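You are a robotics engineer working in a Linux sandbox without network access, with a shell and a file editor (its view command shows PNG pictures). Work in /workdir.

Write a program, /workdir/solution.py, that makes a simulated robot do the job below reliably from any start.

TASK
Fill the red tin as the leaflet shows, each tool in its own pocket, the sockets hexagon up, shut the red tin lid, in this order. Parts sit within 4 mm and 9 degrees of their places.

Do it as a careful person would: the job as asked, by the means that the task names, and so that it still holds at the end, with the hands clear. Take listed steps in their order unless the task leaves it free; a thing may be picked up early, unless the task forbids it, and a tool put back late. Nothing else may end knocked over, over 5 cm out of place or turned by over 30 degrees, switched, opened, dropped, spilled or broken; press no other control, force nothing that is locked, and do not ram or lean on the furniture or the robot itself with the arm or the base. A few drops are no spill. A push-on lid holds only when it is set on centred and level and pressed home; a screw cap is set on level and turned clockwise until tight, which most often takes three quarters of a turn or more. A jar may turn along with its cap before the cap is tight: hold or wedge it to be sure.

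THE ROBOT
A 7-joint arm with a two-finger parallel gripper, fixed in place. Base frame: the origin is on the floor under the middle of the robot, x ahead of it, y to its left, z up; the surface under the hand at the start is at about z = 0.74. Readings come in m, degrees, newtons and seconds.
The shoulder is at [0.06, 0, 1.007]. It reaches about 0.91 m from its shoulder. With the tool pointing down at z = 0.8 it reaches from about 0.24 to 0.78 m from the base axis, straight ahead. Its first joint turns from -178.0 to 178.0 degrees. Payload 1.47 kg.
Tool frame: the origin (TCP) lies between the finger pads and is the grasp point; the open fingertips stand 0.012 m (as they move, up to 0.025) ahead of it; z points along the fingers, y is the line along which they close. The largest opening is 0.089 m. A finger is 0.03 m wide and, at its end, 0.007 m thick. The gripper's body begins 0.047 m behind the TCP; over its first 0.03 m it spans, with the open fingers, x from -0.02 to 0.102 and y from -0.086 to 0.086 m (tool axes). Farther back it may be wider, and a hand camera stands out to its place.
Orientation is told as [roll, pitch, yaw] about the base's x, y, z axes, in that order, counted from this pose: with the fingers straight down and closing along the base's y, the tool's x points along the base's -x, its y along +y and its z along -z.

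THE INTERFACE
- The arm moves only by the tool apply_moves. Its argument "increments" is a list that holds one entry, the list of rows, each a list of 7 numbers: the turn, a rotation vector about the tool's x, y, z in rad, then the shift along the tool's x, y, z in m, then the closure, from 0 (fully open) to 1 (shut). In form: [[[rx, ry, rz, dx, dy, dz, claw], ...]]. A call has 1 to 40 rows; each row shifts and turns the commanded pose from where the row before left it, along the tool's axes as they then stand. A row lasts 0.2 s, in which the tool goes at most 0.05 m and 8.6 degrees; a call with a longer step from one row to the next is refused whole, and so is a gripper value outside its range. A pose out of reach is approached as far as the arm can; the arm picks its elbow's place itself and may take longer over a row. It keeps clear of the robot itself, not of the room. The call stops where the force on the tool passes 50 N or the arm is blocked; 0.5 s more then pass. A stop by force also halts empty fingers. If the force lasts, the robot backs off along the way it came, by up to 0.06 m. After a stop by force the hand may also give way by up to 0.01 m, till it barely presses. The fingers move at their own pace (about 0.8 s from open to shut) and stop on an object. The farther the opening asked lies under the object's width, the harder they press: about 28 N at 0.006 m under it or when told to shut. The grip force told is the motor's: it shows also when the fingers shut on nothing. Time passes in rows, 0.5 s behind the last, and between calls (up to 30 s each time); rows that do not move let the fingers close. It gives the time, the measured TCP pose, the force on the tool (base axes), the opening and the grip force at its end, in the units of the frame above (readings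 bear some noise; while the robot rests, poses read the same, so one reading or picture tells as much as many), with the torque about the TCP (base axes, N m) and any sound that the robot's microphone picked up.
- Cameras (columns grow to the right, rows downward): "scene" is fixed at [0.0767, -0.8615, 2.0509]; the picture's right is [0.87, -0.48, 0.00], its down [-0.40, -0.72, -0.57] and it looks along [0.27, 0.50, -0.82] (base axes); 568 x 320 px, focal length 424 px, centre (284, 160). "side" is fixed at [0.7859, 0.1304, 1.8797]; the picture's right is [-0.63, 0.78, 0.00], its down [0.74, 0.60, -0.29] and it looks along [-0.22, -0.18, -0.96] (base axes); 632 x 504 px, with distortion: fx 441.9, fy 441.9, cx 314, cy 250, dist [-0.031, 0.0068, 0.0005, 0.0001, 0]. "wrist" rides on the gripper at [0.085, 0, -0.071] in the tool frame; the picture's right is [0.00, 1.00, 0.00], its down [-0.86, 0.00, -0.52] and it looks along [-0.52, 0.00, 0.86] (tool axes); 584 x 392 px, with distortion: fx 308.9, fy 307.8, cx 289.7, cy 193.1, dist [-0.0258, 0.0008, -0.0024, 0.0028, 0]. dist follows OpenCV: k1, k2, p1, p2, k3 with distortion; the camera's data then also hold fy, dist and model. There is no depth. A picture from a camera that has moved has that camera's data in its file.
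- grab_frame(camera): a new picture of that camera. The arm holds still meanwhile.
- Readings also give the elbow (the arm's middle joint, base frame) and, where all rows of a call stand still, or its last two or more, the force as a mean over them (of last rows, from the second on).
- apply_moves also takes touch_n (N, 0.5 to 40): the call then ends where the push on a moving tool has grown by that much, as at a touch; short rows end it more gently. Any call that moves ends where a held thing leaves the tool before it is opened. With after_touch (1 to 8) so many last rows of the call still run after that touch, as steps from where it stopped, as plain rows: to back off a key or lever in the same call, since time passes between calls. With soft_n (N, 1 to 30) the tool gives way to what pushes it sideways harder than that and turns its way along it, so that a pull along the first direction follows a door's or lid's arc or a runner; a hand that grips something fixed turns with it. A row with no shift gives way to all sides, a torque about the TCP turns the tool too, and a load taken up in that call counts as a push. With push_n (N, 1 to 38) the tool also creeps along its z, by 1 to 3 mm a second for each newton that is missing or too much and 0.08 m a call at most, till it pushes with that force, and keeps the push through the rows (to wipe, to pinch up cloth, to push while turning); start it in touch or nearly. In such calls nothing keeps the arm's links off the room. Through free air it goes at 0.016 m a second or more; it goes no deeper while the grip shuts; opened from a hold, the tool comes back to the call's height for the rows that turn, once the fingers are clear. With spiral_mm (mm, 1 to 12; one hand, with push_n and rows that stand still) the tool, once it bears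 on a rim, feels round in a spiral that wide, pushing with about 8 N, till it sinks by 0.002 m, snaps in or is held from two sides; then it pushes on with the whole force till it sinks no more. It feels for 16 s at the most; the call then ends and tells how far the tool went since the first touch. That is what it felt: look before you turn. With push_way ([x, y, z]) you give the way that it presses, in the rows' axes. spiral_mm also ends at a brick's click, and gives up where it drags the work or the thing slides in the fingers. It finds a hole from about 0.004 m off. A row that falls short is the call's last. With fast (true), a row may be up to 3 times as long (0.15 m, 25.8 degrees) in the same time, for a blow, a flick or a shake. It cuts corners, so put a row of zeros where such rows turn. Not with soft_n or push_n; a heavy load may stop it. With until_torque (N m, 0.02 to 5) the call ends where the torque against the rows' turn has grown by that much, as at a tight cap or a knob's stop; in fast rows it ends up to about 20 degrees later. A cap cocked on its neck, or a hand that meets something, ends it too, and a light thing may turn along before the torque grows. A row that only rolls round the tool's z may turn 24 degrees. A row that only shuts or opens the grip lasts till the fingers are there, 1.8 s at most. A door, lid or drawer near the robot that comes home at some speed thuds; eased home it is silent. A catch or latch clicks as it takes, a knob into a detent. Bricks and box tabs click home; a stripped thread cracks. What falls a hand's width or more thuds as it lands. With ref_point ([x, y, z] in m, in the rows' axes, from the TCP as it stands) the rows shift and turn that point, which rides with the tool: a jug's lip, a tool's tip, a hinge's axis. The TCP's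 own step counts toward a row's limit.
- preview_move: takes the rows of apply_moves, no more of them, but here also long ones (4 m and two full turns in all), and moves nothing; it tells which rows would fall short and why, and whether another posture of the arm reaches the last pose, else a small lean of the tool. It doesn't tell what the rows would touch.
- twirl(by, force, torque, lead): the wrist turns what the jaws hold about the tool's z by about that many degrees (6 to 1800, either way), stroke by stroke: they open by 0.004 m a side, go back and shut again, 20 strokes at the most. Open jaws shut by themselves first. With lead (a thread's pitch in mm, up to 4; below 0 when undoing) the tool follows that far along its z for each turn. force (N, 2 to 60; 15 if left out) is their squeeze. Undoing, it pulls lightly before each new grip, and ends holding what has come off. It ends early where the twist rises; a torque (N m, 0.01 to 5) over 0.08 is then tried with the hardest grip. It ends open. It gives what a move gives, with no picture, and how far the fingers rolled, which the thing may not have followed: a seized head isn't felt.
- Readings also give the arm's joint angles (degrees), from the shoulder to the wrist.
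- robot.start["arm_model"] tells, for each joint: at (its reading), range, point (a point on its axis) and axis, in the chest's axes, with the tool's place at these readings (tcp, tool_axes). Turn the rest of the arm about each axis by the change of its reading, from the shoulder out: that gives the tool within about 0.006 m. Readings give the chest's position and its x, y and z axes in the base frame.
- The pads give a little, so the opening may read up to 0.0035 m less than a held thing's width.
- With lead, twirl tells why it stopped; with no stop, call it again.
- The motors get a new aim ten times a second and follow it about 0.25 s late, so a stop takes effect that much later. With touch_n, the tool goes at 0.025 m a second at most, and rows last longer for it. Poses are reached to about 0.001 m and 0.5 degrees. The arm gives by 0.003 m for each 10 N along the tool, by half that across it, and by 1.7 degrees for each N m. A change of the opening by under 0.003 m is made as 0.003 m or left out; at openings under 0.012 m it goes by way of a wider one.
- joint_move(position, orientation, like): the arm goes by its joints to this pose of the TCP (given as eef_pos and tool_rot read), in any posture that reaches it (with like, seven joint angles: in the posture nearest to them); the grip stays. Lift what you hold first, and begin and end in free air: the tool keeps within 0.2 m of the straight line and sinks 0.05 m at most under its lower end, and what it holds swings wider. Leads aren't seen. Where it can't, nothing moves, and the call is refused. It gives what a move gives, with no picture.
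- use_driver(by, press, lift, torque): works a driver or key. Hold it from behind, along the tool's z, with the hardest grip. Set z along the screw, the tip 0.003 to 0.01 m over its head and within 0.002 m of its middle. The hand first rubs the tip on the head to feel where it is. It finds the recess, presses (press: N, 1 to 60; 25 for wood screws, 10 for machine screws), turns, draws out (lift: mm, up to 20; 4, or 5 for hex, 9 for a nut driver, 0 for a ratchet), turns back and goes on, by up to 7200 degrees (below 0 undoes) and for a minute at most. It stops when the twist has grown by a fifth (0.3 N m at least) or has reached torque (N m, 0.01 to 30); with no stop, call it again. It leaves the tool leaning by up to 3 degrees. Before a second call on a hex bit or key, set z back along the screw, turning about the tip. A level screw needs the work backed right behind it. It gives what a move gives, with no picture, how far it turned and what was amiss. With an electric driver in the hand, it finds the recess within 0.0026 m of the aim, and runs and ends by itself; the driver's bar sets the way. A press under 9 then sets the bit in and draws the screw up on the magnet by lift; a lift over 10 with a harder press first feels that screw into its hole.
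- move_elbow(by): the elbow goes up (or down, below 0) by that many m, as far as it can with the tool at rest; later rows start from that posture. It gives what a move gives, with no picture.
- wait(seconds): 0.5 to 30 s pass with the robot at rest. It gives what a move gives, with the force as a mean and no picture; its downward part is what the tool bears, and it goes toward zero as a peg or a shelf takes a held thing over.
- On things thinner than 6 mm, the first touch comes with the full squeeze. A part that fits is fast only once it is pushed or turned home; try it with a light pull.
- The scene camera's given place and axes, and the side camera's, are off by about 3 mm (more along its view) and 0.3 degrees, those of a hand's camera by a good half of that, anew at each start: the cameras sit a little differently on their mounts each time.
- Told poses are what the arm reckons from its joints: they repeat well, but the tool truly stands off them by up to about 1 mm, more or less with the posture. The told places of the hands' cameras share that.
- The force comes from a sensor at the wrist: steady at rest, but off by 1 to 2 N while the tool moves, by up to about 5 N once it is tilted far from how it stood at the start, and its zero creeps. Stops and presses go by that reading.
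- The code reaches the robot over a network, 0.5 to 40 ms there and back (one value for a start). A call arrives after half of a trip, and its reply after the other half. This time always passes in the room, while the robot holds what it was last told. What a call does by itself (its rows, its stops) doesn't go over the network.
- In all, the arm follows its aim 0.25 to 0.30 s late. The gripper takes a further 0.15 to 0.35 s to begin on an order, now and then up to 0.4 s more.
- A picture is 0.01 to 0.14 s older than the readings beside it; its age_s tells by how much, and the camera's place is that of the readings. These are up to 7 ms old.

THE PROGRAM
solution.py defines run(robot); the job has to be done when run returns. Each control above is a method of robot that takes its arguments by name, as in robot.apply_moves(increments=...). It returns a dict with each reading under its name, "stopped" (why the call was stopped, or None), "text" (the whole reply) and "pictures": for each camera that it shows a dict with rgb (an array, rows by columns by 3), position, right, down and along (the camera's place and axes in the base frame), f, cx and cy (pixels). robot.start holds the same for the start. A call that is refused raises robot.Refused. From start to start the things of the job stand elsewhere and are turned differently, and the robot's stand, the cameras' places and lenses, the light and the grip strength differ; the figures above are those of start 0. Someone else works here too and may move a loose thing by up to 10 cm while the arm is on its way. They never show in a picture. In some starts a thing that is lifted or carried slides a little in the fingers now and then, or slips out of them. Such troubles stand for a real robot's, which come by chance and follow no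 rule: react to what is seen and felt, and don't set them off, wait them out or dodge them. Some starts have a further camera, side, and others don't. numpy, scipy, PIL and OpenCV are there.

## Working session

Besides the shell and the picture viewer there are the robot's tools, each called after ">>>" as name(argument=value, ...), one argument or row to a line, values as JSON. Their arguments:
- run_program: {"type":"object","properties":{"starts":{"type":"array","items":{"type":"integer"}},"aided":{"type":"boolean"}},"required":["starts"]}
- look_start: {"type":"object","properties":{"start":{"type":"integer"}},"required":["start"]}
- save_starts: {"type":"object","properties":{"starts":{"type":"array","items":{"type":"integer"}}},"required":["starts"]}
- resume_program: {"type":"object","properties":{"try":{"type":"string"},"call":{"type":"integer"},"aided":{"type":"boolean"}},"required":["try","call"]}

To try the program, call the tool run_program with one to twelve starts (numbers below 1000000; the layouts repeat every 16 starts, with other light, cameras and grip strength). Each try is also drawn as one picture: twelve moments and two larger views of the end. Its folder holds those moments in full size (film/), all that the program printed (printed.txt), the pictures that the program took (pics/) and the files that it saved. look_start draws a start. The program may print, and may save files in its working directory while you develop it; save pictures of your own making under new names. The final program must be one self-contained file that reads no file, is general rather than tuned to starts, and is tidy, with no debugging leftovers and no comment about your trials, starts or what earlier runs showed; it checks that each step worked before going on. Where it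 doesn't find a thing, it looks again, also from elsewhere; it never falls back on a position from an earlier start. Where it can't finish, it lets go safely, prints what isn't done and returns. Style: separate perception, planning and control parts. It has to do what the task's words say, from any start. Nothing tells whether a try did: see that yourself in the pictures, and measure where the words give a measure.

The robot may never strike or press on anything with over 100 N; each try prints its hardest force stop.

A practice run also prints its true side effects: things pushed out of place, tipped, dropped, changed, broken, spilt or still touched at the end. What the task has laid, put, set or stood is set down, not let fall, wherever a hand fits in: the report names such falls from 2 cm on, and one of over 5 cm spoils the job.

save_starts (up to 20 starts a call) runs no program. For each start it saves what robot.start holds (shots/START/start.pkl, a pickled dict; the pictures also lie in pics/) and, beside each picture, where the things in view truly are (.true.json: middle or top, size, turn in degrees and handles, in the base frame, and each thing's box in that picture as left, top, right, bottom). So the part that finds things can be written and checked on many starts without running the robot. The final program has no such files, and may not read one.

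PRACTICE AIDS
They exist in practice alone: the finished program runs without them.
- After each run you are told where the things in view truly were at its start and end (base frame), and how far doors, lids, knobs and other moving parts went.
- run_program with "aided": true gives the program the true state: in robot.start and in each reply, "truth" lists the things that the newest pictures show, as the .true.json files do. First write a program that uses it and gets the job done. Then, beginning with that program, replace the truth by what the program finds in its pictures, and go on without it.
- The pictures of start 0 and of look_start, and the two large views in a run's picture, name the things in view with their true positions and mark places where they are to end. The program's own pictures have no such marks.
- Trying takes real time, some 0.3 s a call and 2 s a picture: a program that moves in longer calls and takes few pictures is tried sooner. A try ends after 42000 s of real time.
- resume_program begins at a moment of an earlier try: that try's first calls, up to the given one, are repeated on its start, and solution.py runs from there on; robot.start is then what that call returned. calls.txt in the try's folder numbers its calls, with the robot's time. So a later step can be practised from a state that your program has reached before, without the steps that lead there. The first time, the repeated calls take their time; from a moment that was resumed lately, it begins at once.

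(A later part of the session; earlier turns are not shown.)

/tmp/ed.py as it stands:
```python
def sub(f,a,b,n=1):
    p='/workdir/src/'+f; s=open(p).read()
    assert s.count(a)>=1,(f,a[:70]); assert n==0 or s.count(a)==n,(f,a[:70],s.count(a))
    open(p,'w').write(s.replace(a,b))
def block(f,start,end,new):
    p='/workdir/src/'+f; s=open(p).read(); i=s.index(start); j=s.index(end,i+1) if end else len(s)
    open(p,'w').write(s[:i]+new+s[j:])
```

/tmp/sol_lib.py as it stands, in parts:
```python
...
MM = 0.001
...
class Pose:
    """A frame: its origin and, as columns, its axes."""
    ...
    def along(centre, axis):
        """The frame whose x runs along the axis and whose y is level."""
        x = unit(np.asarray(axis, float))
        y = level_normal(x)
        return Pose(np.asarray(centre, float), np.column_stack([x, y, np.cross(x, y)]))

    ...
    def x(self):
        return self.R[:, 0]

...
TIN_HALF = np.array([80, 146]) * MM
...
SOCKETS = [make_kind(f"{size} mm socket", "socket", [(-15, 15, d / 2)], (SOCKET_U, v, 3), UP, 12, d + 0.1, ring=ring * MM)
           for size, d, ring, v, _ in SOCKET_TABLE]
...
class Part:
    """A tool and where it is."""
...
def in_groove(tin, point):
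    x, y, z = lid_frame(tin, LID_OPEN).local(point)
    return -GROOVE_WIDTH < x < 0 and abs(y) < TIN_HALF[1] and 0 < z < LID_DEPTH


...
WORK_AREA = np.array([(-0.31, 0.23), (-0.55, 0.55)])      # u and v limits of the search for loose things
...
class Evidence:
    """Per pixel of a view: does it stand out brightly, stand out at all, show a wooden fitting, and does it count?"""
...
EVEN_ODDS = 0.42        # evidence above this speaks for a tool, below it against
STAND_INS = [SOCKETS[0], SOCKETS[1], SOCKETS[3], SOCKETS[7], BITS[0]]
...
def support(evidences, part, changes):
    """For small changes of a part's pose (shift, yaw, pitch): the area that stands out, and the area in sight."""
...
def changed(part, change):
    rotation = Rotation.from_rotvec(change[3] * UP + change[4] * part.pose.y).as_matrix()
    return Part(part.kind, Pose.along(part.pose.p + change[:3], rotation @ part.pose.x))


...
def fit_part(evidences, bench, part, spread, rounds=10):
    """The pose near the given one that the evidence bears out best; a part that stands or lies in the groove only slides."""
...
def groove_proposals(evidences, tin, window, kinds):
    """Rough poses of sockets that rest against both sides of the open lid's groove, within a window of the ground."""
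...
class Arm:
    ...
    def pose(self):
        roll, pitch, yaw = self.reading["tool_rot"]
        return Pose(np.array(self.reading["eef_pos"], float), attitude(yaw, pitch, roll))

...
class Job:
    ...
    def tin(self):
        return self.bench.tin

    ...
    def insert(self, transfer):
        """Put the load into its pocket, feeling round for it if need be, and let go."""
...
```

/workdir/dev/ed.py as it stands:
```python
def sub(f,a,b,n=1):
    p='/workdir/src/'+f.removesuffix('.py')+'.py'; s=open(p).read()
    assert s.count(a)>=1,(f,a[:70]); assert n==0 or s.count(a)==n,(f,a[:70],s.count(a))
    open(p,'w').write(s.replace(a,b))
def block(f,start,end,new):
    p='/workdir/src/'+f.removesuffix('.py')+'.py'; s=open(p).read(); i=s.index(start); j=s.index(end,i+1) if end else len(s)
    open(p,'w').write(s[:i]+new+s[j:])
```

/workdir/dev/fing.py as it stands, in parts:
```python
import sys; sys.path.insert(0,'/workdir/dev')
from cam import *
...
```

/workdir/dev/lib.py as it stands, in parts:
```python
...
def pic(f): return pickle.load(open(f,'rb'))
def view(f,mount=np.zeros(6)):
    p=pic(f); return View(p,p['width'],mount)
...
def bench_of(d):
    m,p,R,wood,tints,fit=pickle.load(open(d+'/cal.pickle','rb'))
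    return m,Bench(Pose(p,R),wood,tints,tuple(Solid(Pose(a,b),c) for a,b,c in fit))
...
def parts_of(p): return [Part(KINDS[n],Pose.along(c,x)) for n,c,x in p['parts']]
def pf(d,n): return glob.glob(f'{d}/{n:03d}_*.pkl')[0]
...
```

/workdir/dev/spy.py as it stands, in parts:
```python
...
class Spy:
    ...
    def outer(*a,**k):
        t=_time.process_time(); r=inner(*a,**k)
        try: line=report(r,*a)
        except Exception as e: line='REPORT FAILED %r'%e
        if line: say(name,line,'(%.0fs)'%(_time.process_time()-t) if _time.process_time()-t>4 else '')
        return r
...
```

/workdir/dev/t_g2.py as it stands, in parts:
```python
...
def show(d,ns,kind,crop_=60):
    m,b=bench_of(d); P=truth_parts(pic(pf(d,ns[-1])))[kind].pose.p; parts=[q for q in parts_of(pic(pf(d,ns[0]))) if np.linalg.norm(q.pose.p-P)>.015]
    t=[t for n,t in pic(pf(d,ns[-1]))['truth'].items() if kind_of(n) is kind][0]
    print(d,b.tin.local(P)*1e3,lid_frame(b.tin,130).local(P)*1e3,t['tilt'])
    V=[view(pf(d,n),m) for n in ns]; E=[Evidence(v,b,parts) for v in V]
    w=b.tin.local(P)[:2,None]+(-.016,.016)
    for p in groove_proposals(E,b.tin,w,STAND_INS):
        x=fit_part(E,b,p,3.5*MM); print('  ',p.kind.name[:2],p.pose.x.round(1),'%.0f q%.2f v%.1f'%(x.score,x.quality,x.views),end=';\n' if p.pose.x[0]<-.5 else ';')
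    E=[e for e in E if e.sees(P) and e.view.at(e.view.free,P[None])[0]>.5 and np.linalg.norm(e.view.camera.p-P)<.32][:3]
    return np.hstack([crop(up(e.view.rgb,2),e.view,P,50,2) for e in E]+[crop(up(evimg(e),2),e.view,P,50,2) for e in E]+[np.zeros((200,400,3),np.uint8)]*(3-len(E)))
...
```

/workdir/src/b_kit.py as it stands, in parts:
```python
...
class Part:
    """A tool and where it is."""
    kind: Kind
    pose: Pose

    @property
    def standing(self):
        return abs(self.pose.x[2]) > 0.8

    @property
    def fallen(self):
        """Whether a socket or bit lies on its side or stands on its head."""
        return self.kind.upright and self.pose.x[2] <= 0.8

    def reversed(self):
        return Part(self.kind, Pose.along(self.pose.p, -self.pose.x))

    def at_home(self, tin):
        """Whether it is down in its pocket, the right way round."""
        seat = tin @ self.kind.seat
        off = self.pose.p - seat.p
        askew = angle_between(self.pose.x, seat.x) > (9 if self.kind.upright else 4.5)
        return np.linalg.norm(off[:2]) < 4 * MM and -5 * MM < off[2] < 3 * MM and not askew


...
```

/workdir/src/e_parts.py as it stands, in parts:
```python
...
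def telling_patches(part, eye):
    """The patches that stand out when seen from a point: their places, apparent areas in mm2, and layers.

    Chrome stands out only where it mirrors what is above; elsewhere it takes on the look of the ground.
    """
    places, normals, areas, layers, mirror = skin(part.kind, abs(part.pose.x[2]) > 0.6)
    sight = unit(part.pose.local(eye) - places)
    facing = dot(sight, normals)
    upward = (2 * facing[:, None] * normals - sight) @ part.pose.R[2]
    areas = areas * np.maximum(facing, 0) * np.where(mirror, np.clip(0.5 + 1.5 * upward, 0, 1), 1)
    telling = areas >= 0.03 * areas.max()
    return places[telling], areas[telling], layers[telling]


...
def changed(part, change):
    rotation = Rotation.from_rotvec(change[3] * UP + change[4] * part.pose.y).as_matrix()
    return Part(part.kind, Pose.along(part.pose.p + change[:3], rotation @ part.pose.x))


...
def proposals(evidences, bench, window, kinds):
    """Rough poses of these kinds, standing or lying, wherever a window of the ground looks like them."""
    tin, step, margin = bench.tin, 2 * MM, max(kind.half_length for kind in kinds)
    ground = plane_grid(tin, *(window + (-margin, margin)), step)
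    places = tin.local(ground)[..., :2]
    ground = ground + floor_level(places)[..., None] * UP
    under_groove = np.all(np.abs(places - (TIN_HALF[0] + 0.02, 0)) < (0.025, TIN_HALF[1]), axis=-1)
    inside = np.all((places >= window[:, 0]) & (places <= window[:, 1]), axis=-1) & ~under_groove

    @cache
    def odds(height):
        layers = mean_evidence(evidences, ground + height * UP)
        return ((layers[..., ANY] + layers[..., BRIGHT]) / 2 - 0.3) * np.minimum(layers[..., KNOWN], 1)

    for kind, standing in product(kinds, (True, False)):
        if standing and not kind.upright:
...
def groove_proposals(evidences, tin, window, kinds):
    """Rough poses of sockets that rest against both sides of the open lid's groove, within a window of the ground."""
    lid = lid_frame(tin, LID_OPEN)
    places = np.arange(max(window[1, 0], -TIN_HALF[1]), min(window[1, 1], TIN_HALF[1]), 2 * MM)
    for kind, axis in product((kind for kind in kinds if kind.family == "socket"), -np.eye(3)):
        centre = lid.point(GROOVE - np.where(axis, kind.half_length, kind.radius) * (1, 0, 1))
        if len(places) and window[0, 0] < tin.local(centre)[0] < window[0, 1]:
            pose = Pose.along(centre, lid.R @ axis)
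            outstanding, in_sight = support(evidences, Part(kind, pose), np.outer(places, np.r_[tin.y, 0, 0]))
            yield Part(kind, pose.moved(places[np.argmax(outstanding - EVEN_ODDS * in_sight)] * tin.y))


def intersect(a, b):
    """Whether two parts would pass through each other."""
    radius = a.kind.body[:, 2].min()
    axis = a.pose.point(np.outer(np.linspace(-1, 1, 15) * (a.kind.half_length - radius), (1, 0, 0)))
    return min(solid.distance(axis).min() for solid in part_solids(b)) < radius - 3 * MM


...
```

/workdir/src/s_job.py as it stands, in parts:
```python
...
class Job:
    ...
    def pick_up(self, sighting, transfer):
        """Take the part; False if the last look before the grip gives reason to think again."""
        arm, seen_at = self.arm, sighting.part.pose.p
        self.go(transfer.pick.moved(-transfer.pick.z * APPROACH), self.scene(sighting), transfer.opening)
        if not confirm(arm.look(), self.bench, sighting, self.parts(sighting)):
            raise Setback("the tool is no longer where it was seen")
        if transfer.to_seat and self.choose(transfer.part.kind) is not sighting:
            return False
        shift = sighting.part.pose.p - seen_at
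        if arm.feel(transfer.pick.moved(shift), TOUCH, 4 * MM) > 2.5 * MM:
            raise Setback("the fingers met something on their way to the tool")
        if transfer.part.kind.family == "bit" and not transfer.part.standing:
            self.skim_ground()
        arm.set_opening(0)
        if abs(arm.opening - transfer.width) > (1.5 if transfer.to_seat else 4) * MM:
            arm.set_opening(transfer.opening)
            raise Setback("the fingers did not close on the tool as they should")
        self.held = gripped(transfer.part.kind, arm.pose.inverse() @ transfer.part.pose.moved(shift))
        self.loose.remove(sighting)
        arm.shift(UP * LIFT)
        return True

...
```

View /tmp/o.png

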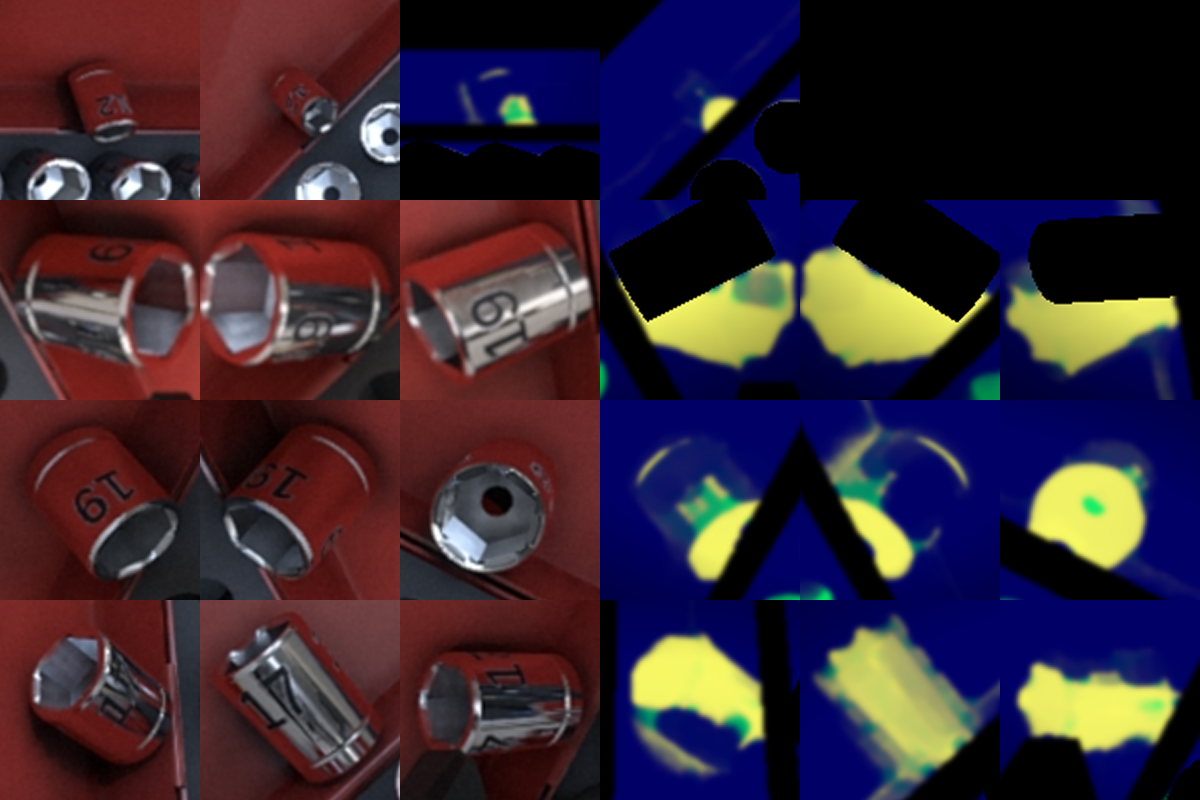

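```bash
cd /workdir; cat > /tmp/e.py <<'E'
import sys; sys.path.insert(0,'/workdir/dev')
from ed import *
sub('b_kit','''    kind: Kind
    pose: Pose

''','''    kind: Kind
    pose: Pose
    sky: tuple = (0, 0, 1)      # the way to the open, whose light its chrome mirrors

''')
sub('b_kit','return Part(self.kind, Pose.along(self.pose.p, -self.pose.x))','return replace(self, pose=Pose.along(self.pose.p, -self.pose.x))')
sub('e_parts','Chrome stands out only where it mirrors what is above;','Chrome stands out only where it mirrors the open;')
sub('e_parts','@ part.pose.R[2]\n','@ (part.sky @ part.pose.R)\n')
sub('e_parts','return Part(part.kind, Pose.along(part.pose.p + change[:3], rotation @ part.pose.x))','return replace(part, pose=Pose.along(part.pose.p + change[:3], rotation @ part.pose.x))')
block('e_parts','            pose = Pose.along(centre, lid.R @ axis)','def intersect','''            part, slides = Part(kind, Pose.along(centre, lid.R @ axis), tuple(-lid.z)), np.outer(places, np.r_[tin.y, 0, 0])
            outstanding, in_sight = support(evidences, part, slides)
            yield changed(part, slides[np.argmax(outstanding - EVEN_ODDS * in_sight)])


''')
sub('e_parts','''    under_groove = np.all(np.abs(places - (TIN_HALF[0] + 0.02, 0)) < (0.025, TIN_HALF[1]), axis=-1)
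''','''    under_lid = np.all(np.abs(places - (TIN_HALF[0] + 0.045, 0)) < (0.05, TIN_HALF[1]), axis=-1)
''')
sub('e_parts','& ~under_groove','& ~under_lid')
sub('s_job','''        if abs(arm.opening - transfer.width) > (1.5 if transfer.to_seat else 4) * MM:
''','''        slack = 1.5 * MM if transfer.to_seat else 0.55 * transfer.width if in_groove(self.tin, seen_at) else 4 * MM
        if abs(arm.opening - transfer.width) > slack:
''')
E
python3 /tmp/e.py; sed -i "s/if np.linalg.norm(q.pose.p-P)>.015/if np.linalg.norm(q.pose.p-P)>.015 and not (0.08<b.tin.local(q.pose.p)[0]<.18 and abs(b.tin.local(q.pose.p)[1])<.146)/" dev/t_g2.py; cat >> dev/t_g2.py <<'E'
for k,ns in ((SOCKETS[3],range(121,135)),(SOCKETS[3],(167,136,263))):
    d='runs/029_start153'; m,b=bench_of(d); V=[view(pf(d,n),m) for n in ns]; E=[Evidence(v,b,parts_of(pic(pf(d,ns[0])))) for v in V]
    print(' ; '.join('%s %s %.0f q%.2f'%(p.kind.name[:2],p.pose.x.round(1),x.score,x.quality) for p in groove_proposals(E,b.tin,WORK_AREA,STAND_INS) for x in [fit_part(E,b,p,3.5*MM)]))
E
python3 dev/t_g2.py | sed 's/  */ /g'
```

```text
runs/030_start154 [94.4 61.66 7.87] [-12.57 61.66 6.94] 50
 22 [ 0.6 -0. 0.8] -427 q0.12 v1.5; 22 [-0. -1. 0.] -243 q0.15 v1.6; 22 [-0.8 0. 0.6] -82 q0.26 v1.2;
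 19 [ 0.6 -0. 0.8] -369 q0.13 v1.7; 19 [-0. -1. 0.] -235 q0.15 v1.7; 19 [-0.8 0. 0.6] -30 q0.34 v1.0;
 15 [ 0.6 -0. 0.8] -294 q0.13 v1.8; 15 [-0. -1. 0.] -213 q0.13 v1.8; 15 [-0.8 0. 0.6] 14 q0.49 v0.8;
 11 [ 0.6 -0. 0.8] -231 q0.12 v1.9; 11 [-0. -1. 0.] -180 q0.11 v1.8; 11 [-0.8 0. 0.6] 33 q0.78 v0.6;
runs/030_start153 [98.53 63.08 12.06] [-18.44 63.08 7.41] 40
 22 [0.6 0. 0.8] 468 q0.62 v2.5; 22 [ 0. -1. 0.] 237 q0.57 v2.7; 22 [-0.8 -0. 0.6] 146 q0.57 v2.3;
 19 [0.6 0. 0.8] 581 q0.70 v2.8; 19 [ 0. -1. 0.] 302 q0.62 v3.0; 19 [-0.8 -0. 0.6] 129 q0.59 v2.2;
 15 [0.6 0. 0.8] 564 q0.74 v3.2; 15 [ 0. -1. 0.] 318 q0.67 v3.2; 15 [-0.8 -0. 0.6] 100 q0.65 v1.9;
 11 [0.6 0. 0.8] 419 q0.72 v3.5; 11 [ 0. -1. 0.] 245 q0.65 v3.3; 11 [-0.8 -0. 0.6] 66 q0.73 v1.5;
runs/030_start154 [ 97.41 -19.34 11.87] [-17.58 -19.34 6.67] 50
 22 [ 0.6 -0. 0.8] -141 q0.36 v2.8; 22 [-0. -1. 0.] 161 q0.51 v3.3; 22 [-0.8 0. 0.6] 333 q0.67 v3.1;
 19 [ 0.6 -0. 0.8] -126 q0.36 v3.0; 19 [-0. -1. 0.] 198 q0.53 v3.5; 19 [-0.8 0. 0.6] 422 q0.85 v2.9;
 15 [ 0.6 -0. 0.8] -119 q0.36 v3.4; 15 [-0. -1. 0.] 159 q0.53 v3.6; 15 [-0.8 0. 0.6] 267 q0.89 v2.5;
 11 [ 0.6 -0. 0.8] -124 q0.34 v3.7; 11 [-0. -1. 0.] 83 q0.49 v3.7; 11 [-0.8 0. 0.6] 131 q0.87 v2.0;
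runs/030_start154 [100.39 91.66 10.87] [-18.73 91.66 9.6 ] 40
 22 [ 0.6 -0. 0.8] 408 q0.59 v2.6; 22 [-0. -1. 0.] 115 q0.49 v3.1; 22 [-0.8 0. 0.6] 68 q0.48 v2.8;
 19 [ 0.6 -0. 0.8] 522 q0.66 v2.9; 19 [-0. -1. 0.] 166 q0.52 v3.3; 19 [-0.8 0. 0.6] 62 q0.49 v2.6;
 15 [ 0.6 -0. 0.8] 597 q0.74 v3.4; 15 [-0. -1. 0.] 195 q0.56 v3.5; 15 [-0.8 0. 0.6] 64 q0.54 v2.3;
 11 [ 0.6 -0. 0.8] 486 q0.75 v3.7; 11 [-0. -1. 0.] 180 q0.58 v3.6; 11 [-0.8 0. 0.6] 52 q0.61 v1.9;
22 [0.6 0. 0.8] -99 q0.35 ; 22 [ 0. -1. 0.] 81 q0.51 ; 22 [-0.8 -0. 0.6] 29 q0.47 ; 19 [0.6 0. 0.8] -69 q0.37 ; 19 [ 0. -1. 0.] 115 q0.55 ; 19 [-0.8 -0. 0.6] 26 q0.48 ; 15 [0.6 0. 0.8] -24 q0.40 ; 15 [ 0. -1. 0.] 194 q0.68 ; 15 [-0.8 -0. 0.6] 15 q0.48 ; 11 [0.6 0. 0.8] -7 q0.41 ; 11 [ 0. -1. 0.] 175 q0.72 ; 11 [-0.8 -0. 0.6] 13 q0.52
22 [0.6 0. 0.8] 0 q0.00 ; 22 [ 0. -1. 0.] 73 q0.50 ; 22 [-0.8 -0. 0.6] 81 q0.53 ; 19 [0.6 0. 0.8] 0 q0.00 ; 19 [ 0. -1. 0.] 135 q0.59 ; 19 [-0.8 -0. 0.6] 67 q0.54 ; 15 [0.6 0. 0.8] 0 q0.00 ; 15 [ 0. -1. 0.] 191 q0.71 ; 15 [-0.8 -0. 0.6] 0 q0.00 ; 11 [0.6 0. 0.8] 4 q0.43 ; 11 [ 0. -1. 0.] 189 q0.77 ; 11 [-0.8 -0. 0.6] 0 q0.00
```

```bash
cd /workdir && cat dev/build.sh && wc -l src/*.py && cat dev/scen_lid.py && cat dev/an.sh && cat dev/sh.sh
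```

```text
#!/bin/sh
cd /workdir; cat src/[a-y]_*.py $@ > solution.py; python3 -m py_compile solution.py && (python3 -m pyflakes solution.py 2>/dev/null; wc -l solution.py)
   143 src/a_geometry.py
   174 src/b_kit.py
   187 src/c_views.py
   182 src/d_evidence.py
   204 src/e_parts.py
   211 src/f_details.py
   452 src/p_planning.py
    96 src/r_arm.py
   362 src/s_job.py
    74 src/t_lid.py
  2085 total

# ---- development: drop sockets into the open lid on purpose, then let the job fetch them
PIC_LIMIT=330
SCEN={0:[None,(84,60,0),(100,100,0),(97,20,1),None,(97,95,1),(82,-60,0),(97,118,1),(97,-40,1)],
      1:[(97,30,1),(100,-20,0),(83,90,0),None,(97,120,1),None,(100,60,0),(84,100,0),(97,70,1)]}
def fill(s):
    s.survey(); arm=s.arm
    for kind,spot in zip(SOCKETS,SCEN[int(s.tin.p[0]>0.58)]):
        SPY[0].kind=kind.name.replace(' ','')[:9]
        with suppress(Setback):
          if spot:
            u,v,flat=spot
            sighting=s.choose(kind); part=sighting.part if sighting.part.fallen else Part(kind,sighting.part.pose)
            t=plan_step(s.scene(sighting),HOME,part)
            if s.pick_up(sighting,t):
                c=s.tin.point((u*MM,v*MM,(30 if flat else 26)*MM)); up=s.held.pose.x
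                for y,pitch,roll in ([(90,58,0),(270,58,0),(90,50,0),(270,50,0)] if flat else [(180,22,0),(180,30,0),(90,0,0)]):
                    R=s.tin.R@attitude(y,pitch,roll); tool=Pose(c-R@s.held.pose.p,R)
                    if flat: tool=Pose(c,turn(s.tin.y,-30))@Pose(tool.p-c,tool.R)
                    if s.scene().route(arm.aim,tool.moved(UP*.02),[arm.opening],s.held) and posture([tool])[2][0]: break
                s.go(tool.moved(UP*.02)); arm.feel(tool,TOUCH,2*MM); arm.shift(UP*.001); s.release()
                say('SCENARIO',kind.name,spot)
        if s.held is not None: s.let_go()
        s.put_away(kind)
        if kind not in s.seated: say('SCENARIO FAILED',kind.name); break
Job.fill=fill
#!/bin/sh
# anomalies of runs
for d in "$@"; do echo "== $d"; grep '^##' $d/log.txt | cut -c4- | sed 's/ mm socket/s/g; s/  */ /g; s/the arm fell short of its way (stopped in //; s/; the commanded pose is now the measured one)//; s/ \[.[a-z_]*., .*//; s/\[ /[/g' | python3 -c "
import sys,re
last=None;n=0
for l in sys.stdin:
    bad=any(w in l for w in ('SETBACK','NOTHING','NOPLAN','NOTSEATED','REFUTED','END','False','None','CRASH','CUT OFF','REPORT')) or (l.startswith('survey') and last)
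    if l.startswith('survey'): last=1; l=l[:28]+'\n'
    if bad:
        n+=1
        if n<${MAXL:-25} or 'END' in l: print(l.rstrip()[:1000 if 'CRASH' in l else 170])
"; done
#!/bin/sh
# condensed ## log with picture numbers
grep -E '^##|pic ' $1/log.txt | sed 's/^## //; s/ mm socket/s/g; s/  */ /g; s/\[ /[/g; s/ax \[0.0, 0.0, 1.0\] //' | awk '/ pic /{if($2=="pic"){printf "p%s ",$3; next}} {print}' | cut -c1-${W:-190}
```

```bash
cd /workdir && dev/build.sh dev/spy.py && cat dev/spy.py
```

```text
2170 solution.py


# ---- development wrapper
import pickle,sys,inspect,time as _time
np.set_printoptions(precision=1,suppress=True,linewidth=200)
PIC_LIMIT=600
LOG=open('log.txt','w'); SPY=[None]
NUM={'twenty-two':22,'nineteen':19,'seventeen':17,'fifteen':15,'fourteen':14,'thirteen':13,'twelve':12,'eleven':11,'ten':10}
def kind_of(name):
    w=name.split()
    if 'leaflet' in name: return None
    if 'socket' in name: return next(k for k in SOCKETS if int(k.name[:2])==NUM[w[0]])
    if w[-1]=='bit': return next(k for k in BITS if k.colour==w[0])
    if w[-1]=='ratchet': return RATCHETS[w[0]=='small']
    if w[-1]=='extension': return EXTENSIONS[w[0]=='short']
def say(*a): print('##',*a,file=LOG); LOG.flush()
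def where():
    names=[f.function for f in inspect.stack(0)]
    return next((n for n in ('check_seat','check_tin','study','survey','pick_up','insert','get_bearings','shut_lid') if n in names),'other').replace('_','')
class Spy:
    def __init__(s,robot):
        s.r=robot; s.start=robot.start; s.Refused=robot.Refused; s.truth={}; s.n=0; s.last=robot.start; s.take(robot.start); s.calls=0; s.kind='none'; s.job=None
    def take(s,d):
        for t in d.get('truth') or []: s.truth[t['name']]=dict(t,seen=s.n)
    def __getattr__(s,name):
        def call(**kw):
            if s.n>=PIC_LIMIT: raise Stop()
            d=getattr(s.r,name)(**kw); s.calls+=1
            if name=='grab_frame':
                s.n+=1; s.take(d); p=dict(d['pictures'][kw['camera']]); p.update(truth=dict(s.truth),n=s.n,width=s.last['gripper_width'],eef_pos=s.last['eef_pos'],tool_rot=s.last['tool_rot'],call=s.calls)
                j=s.job; p['parts']=[(q.kind.name,q.pose.p,q.pose.x) for q in j.parts()]; p['held']=j.held and (j.held.kind.name,j.held.pose.p,j.held.pose.x)
                tag=s.kind+'_'+where(); pickle.dump(p,open(f'{s.n:03d}_{tag}.pkl','wb')); print(s.calls,'pic',s.n,tag,file=LOG)
            else:
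                s.last=d
                extra={k:v for k,v in d.items() if k not in ('stopped','text','time','eef_pos','tool_rot','contact_force','wrist_torque','gripper_width','grip_force','joint angles','elbow','chest position','chest axes','truth','pictures','arm_model','mean force') and not k.startswith('joints allow')}
                print(s.calls,name[:5],len(kw.get('increments',[[]])[0]),{k:v for k,v in kw.items() if k not in('increments','position','orientation','like')} or '','t',d['time'],d['eef_pos'],d['tool_rot'],'F',d['contact_force'],'w',d['gripper_width'],d['grip_force'],np.round(d['joint angles']).astype(int).tolist(),(d['stopped'] or '')[:70],extra or '',file=LOG)
            LOG.flush()
            return d
        return call
def _desc(p):
    j=SPY[0].job; s='%s %s ax %s'%(p.kind.name,j.tin.local(p.pose.p)*1e3,np.round(p.pose.x,2).tolist())
    T=[(np.linalg.norm(np.array(t['centre'])-p.pose.p),n,t) for n,t in SPY[0].truth.items() if kind_of(n)]
    if T:
        _,n,t=min(T,key=lambda x:x[0]); s+=' | true %s e %s yaw %s tilt %s'%(kind_of(n).name,(p.pose.p-t['centre'])*1e3,t['yaw'],t['tilt'])
    return s
def _after(owner,name,report):
    inner=getattr(owner,name) if owner else globals()[name]
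    def outer(*a,**k):
        t=_time.process_time(); r=inner(*a,**k)
        try: line=report(r,*a)
        except Exception as e: line='REPORT FAILED %r'%e
        if line: say(name,line,'(%.0fs)'%(_time.process_time()-t) if _time.process_time()-t>4 else '')
        return r
    setattr(owner,name,outer) if owner else globals().__setitem__(name,outer)
def _setback(s,*a): Exception.__init__(s,*a); say('SETBACK',SPY[0].kind,*a,'call',SPY[0].calls,'pic',SPY[0].n,[f.function for f in inspect.stack(0)[1:5]])
Setback.__init__=_setback
_put=Job.put_away
def _put2(s,k): SPY[0].kind=k.name.replace(' ','')[:9]; _put(s,k)
Job.put_away=_put2
def _dump(r,s):
    b=s.bench; pickle.dump((s.arm.mount,b.tin.p,b.tin.R,b.wood,b.tints,[(f.frame.p,f.frame.R,f.half) for f in b.fittings]),open('cal.pickle','wb'))
    return '%d loose, %d missing, rough: %s'%(len(s.loose),len(s.missing),'; '.join(x.part.kind.name[:9]+str(np.round(s.tin.local(x.part.pose.p)[:2]*1e3).astype(int)) for x in s.loose if not x.studied))
_after(Job,'survey',_dump)
_after(None,'calibrate',lambda r,*a:'mount %s tin %s misfit %.2f'%(r[0]*1e3,r[1].p*1e3,r[2]))
_after(Job,'feel_foam',lambda r,*a:str(r))
_after(None,'study',lambda r,v,b,place,*a:'%d views '%len(v)+('NOTHING at %s'%(b.tin.local(place)*1e3) if r is None else _desc(r.part)+' '+' '.join('%.1f/%.1f'%(d*1e3,w**-.5*1e3) for d,w in r.rings)))
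_after(None,'confirm',lambda r,v,b,s,*a:('' if r else 'REFUTED ')+_desc(s.part)+' '+' '.join('%.1f/%.1f'%(d*1e3,w**-.5*1e3) for d,w in s.rings[-1:]))
_after(None,'plan_step',lambda r,sc,st,p,*a:'NOPLAN '+_desc(p) if r is None else '%s %s pick %s place %s w %.1f o %.1f goal %s'%('SEAT' if r.to_seat else 'VIA',p.kind.name,angles_of(r.pick.R).round(),angles_of(r.place.R).round(),r.width*1e3,r.opening*1e3,sc.tin.local(r.goal.p)*1e3))
_after(Job,'lower',lambda r,*a:'short %.1f'%(r*1e3))
_after(None,'relocate_tin',lambda r,v,t,*a:str((r.p-t.p)*1e3))
_after(None,'in_its_seat',lambda r,v,b,k,*a:('' if r else 'NOTSEATED ')+where()+' '+_desc(Part(k,b.tin@k.seat)))
_after(None,'lid_angle',lambda r,*a:str(r)); _after(None,'swing_lid',lambda r,*a:str(r)); _after(None,'press_lid',lambda r,*a:str(r))
_init=Job.__init__
def _init2(s,r): _init(s,r); SPY[0].job=s
Job.__init__=_init2
_run=run
class Stop(BaseException): pass
def run(robot):
    SPY[0]=Spy(robot)
    try: _run(SPY[0])
    except Stop: say('CUT OFF')
    except Exception:
        import traceback; say('CRASH',traceback.format_exc()[-900:].replace('\n',' | '))
    say('CPU',round(_time.process_time())); say('END',SPY[0].calls,'calls',SPY[0].n,'pics',SPY[0].last['time'],'s')
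_after(None,'plan_drag',lambda r,sc,st,p,*a:'NODRAG '+_desc(p) if r is None else 'DRAG %s tool %s pull %s'%(_desc(p),angles_of(r[0].R).round(),r[1]*1e3))
```

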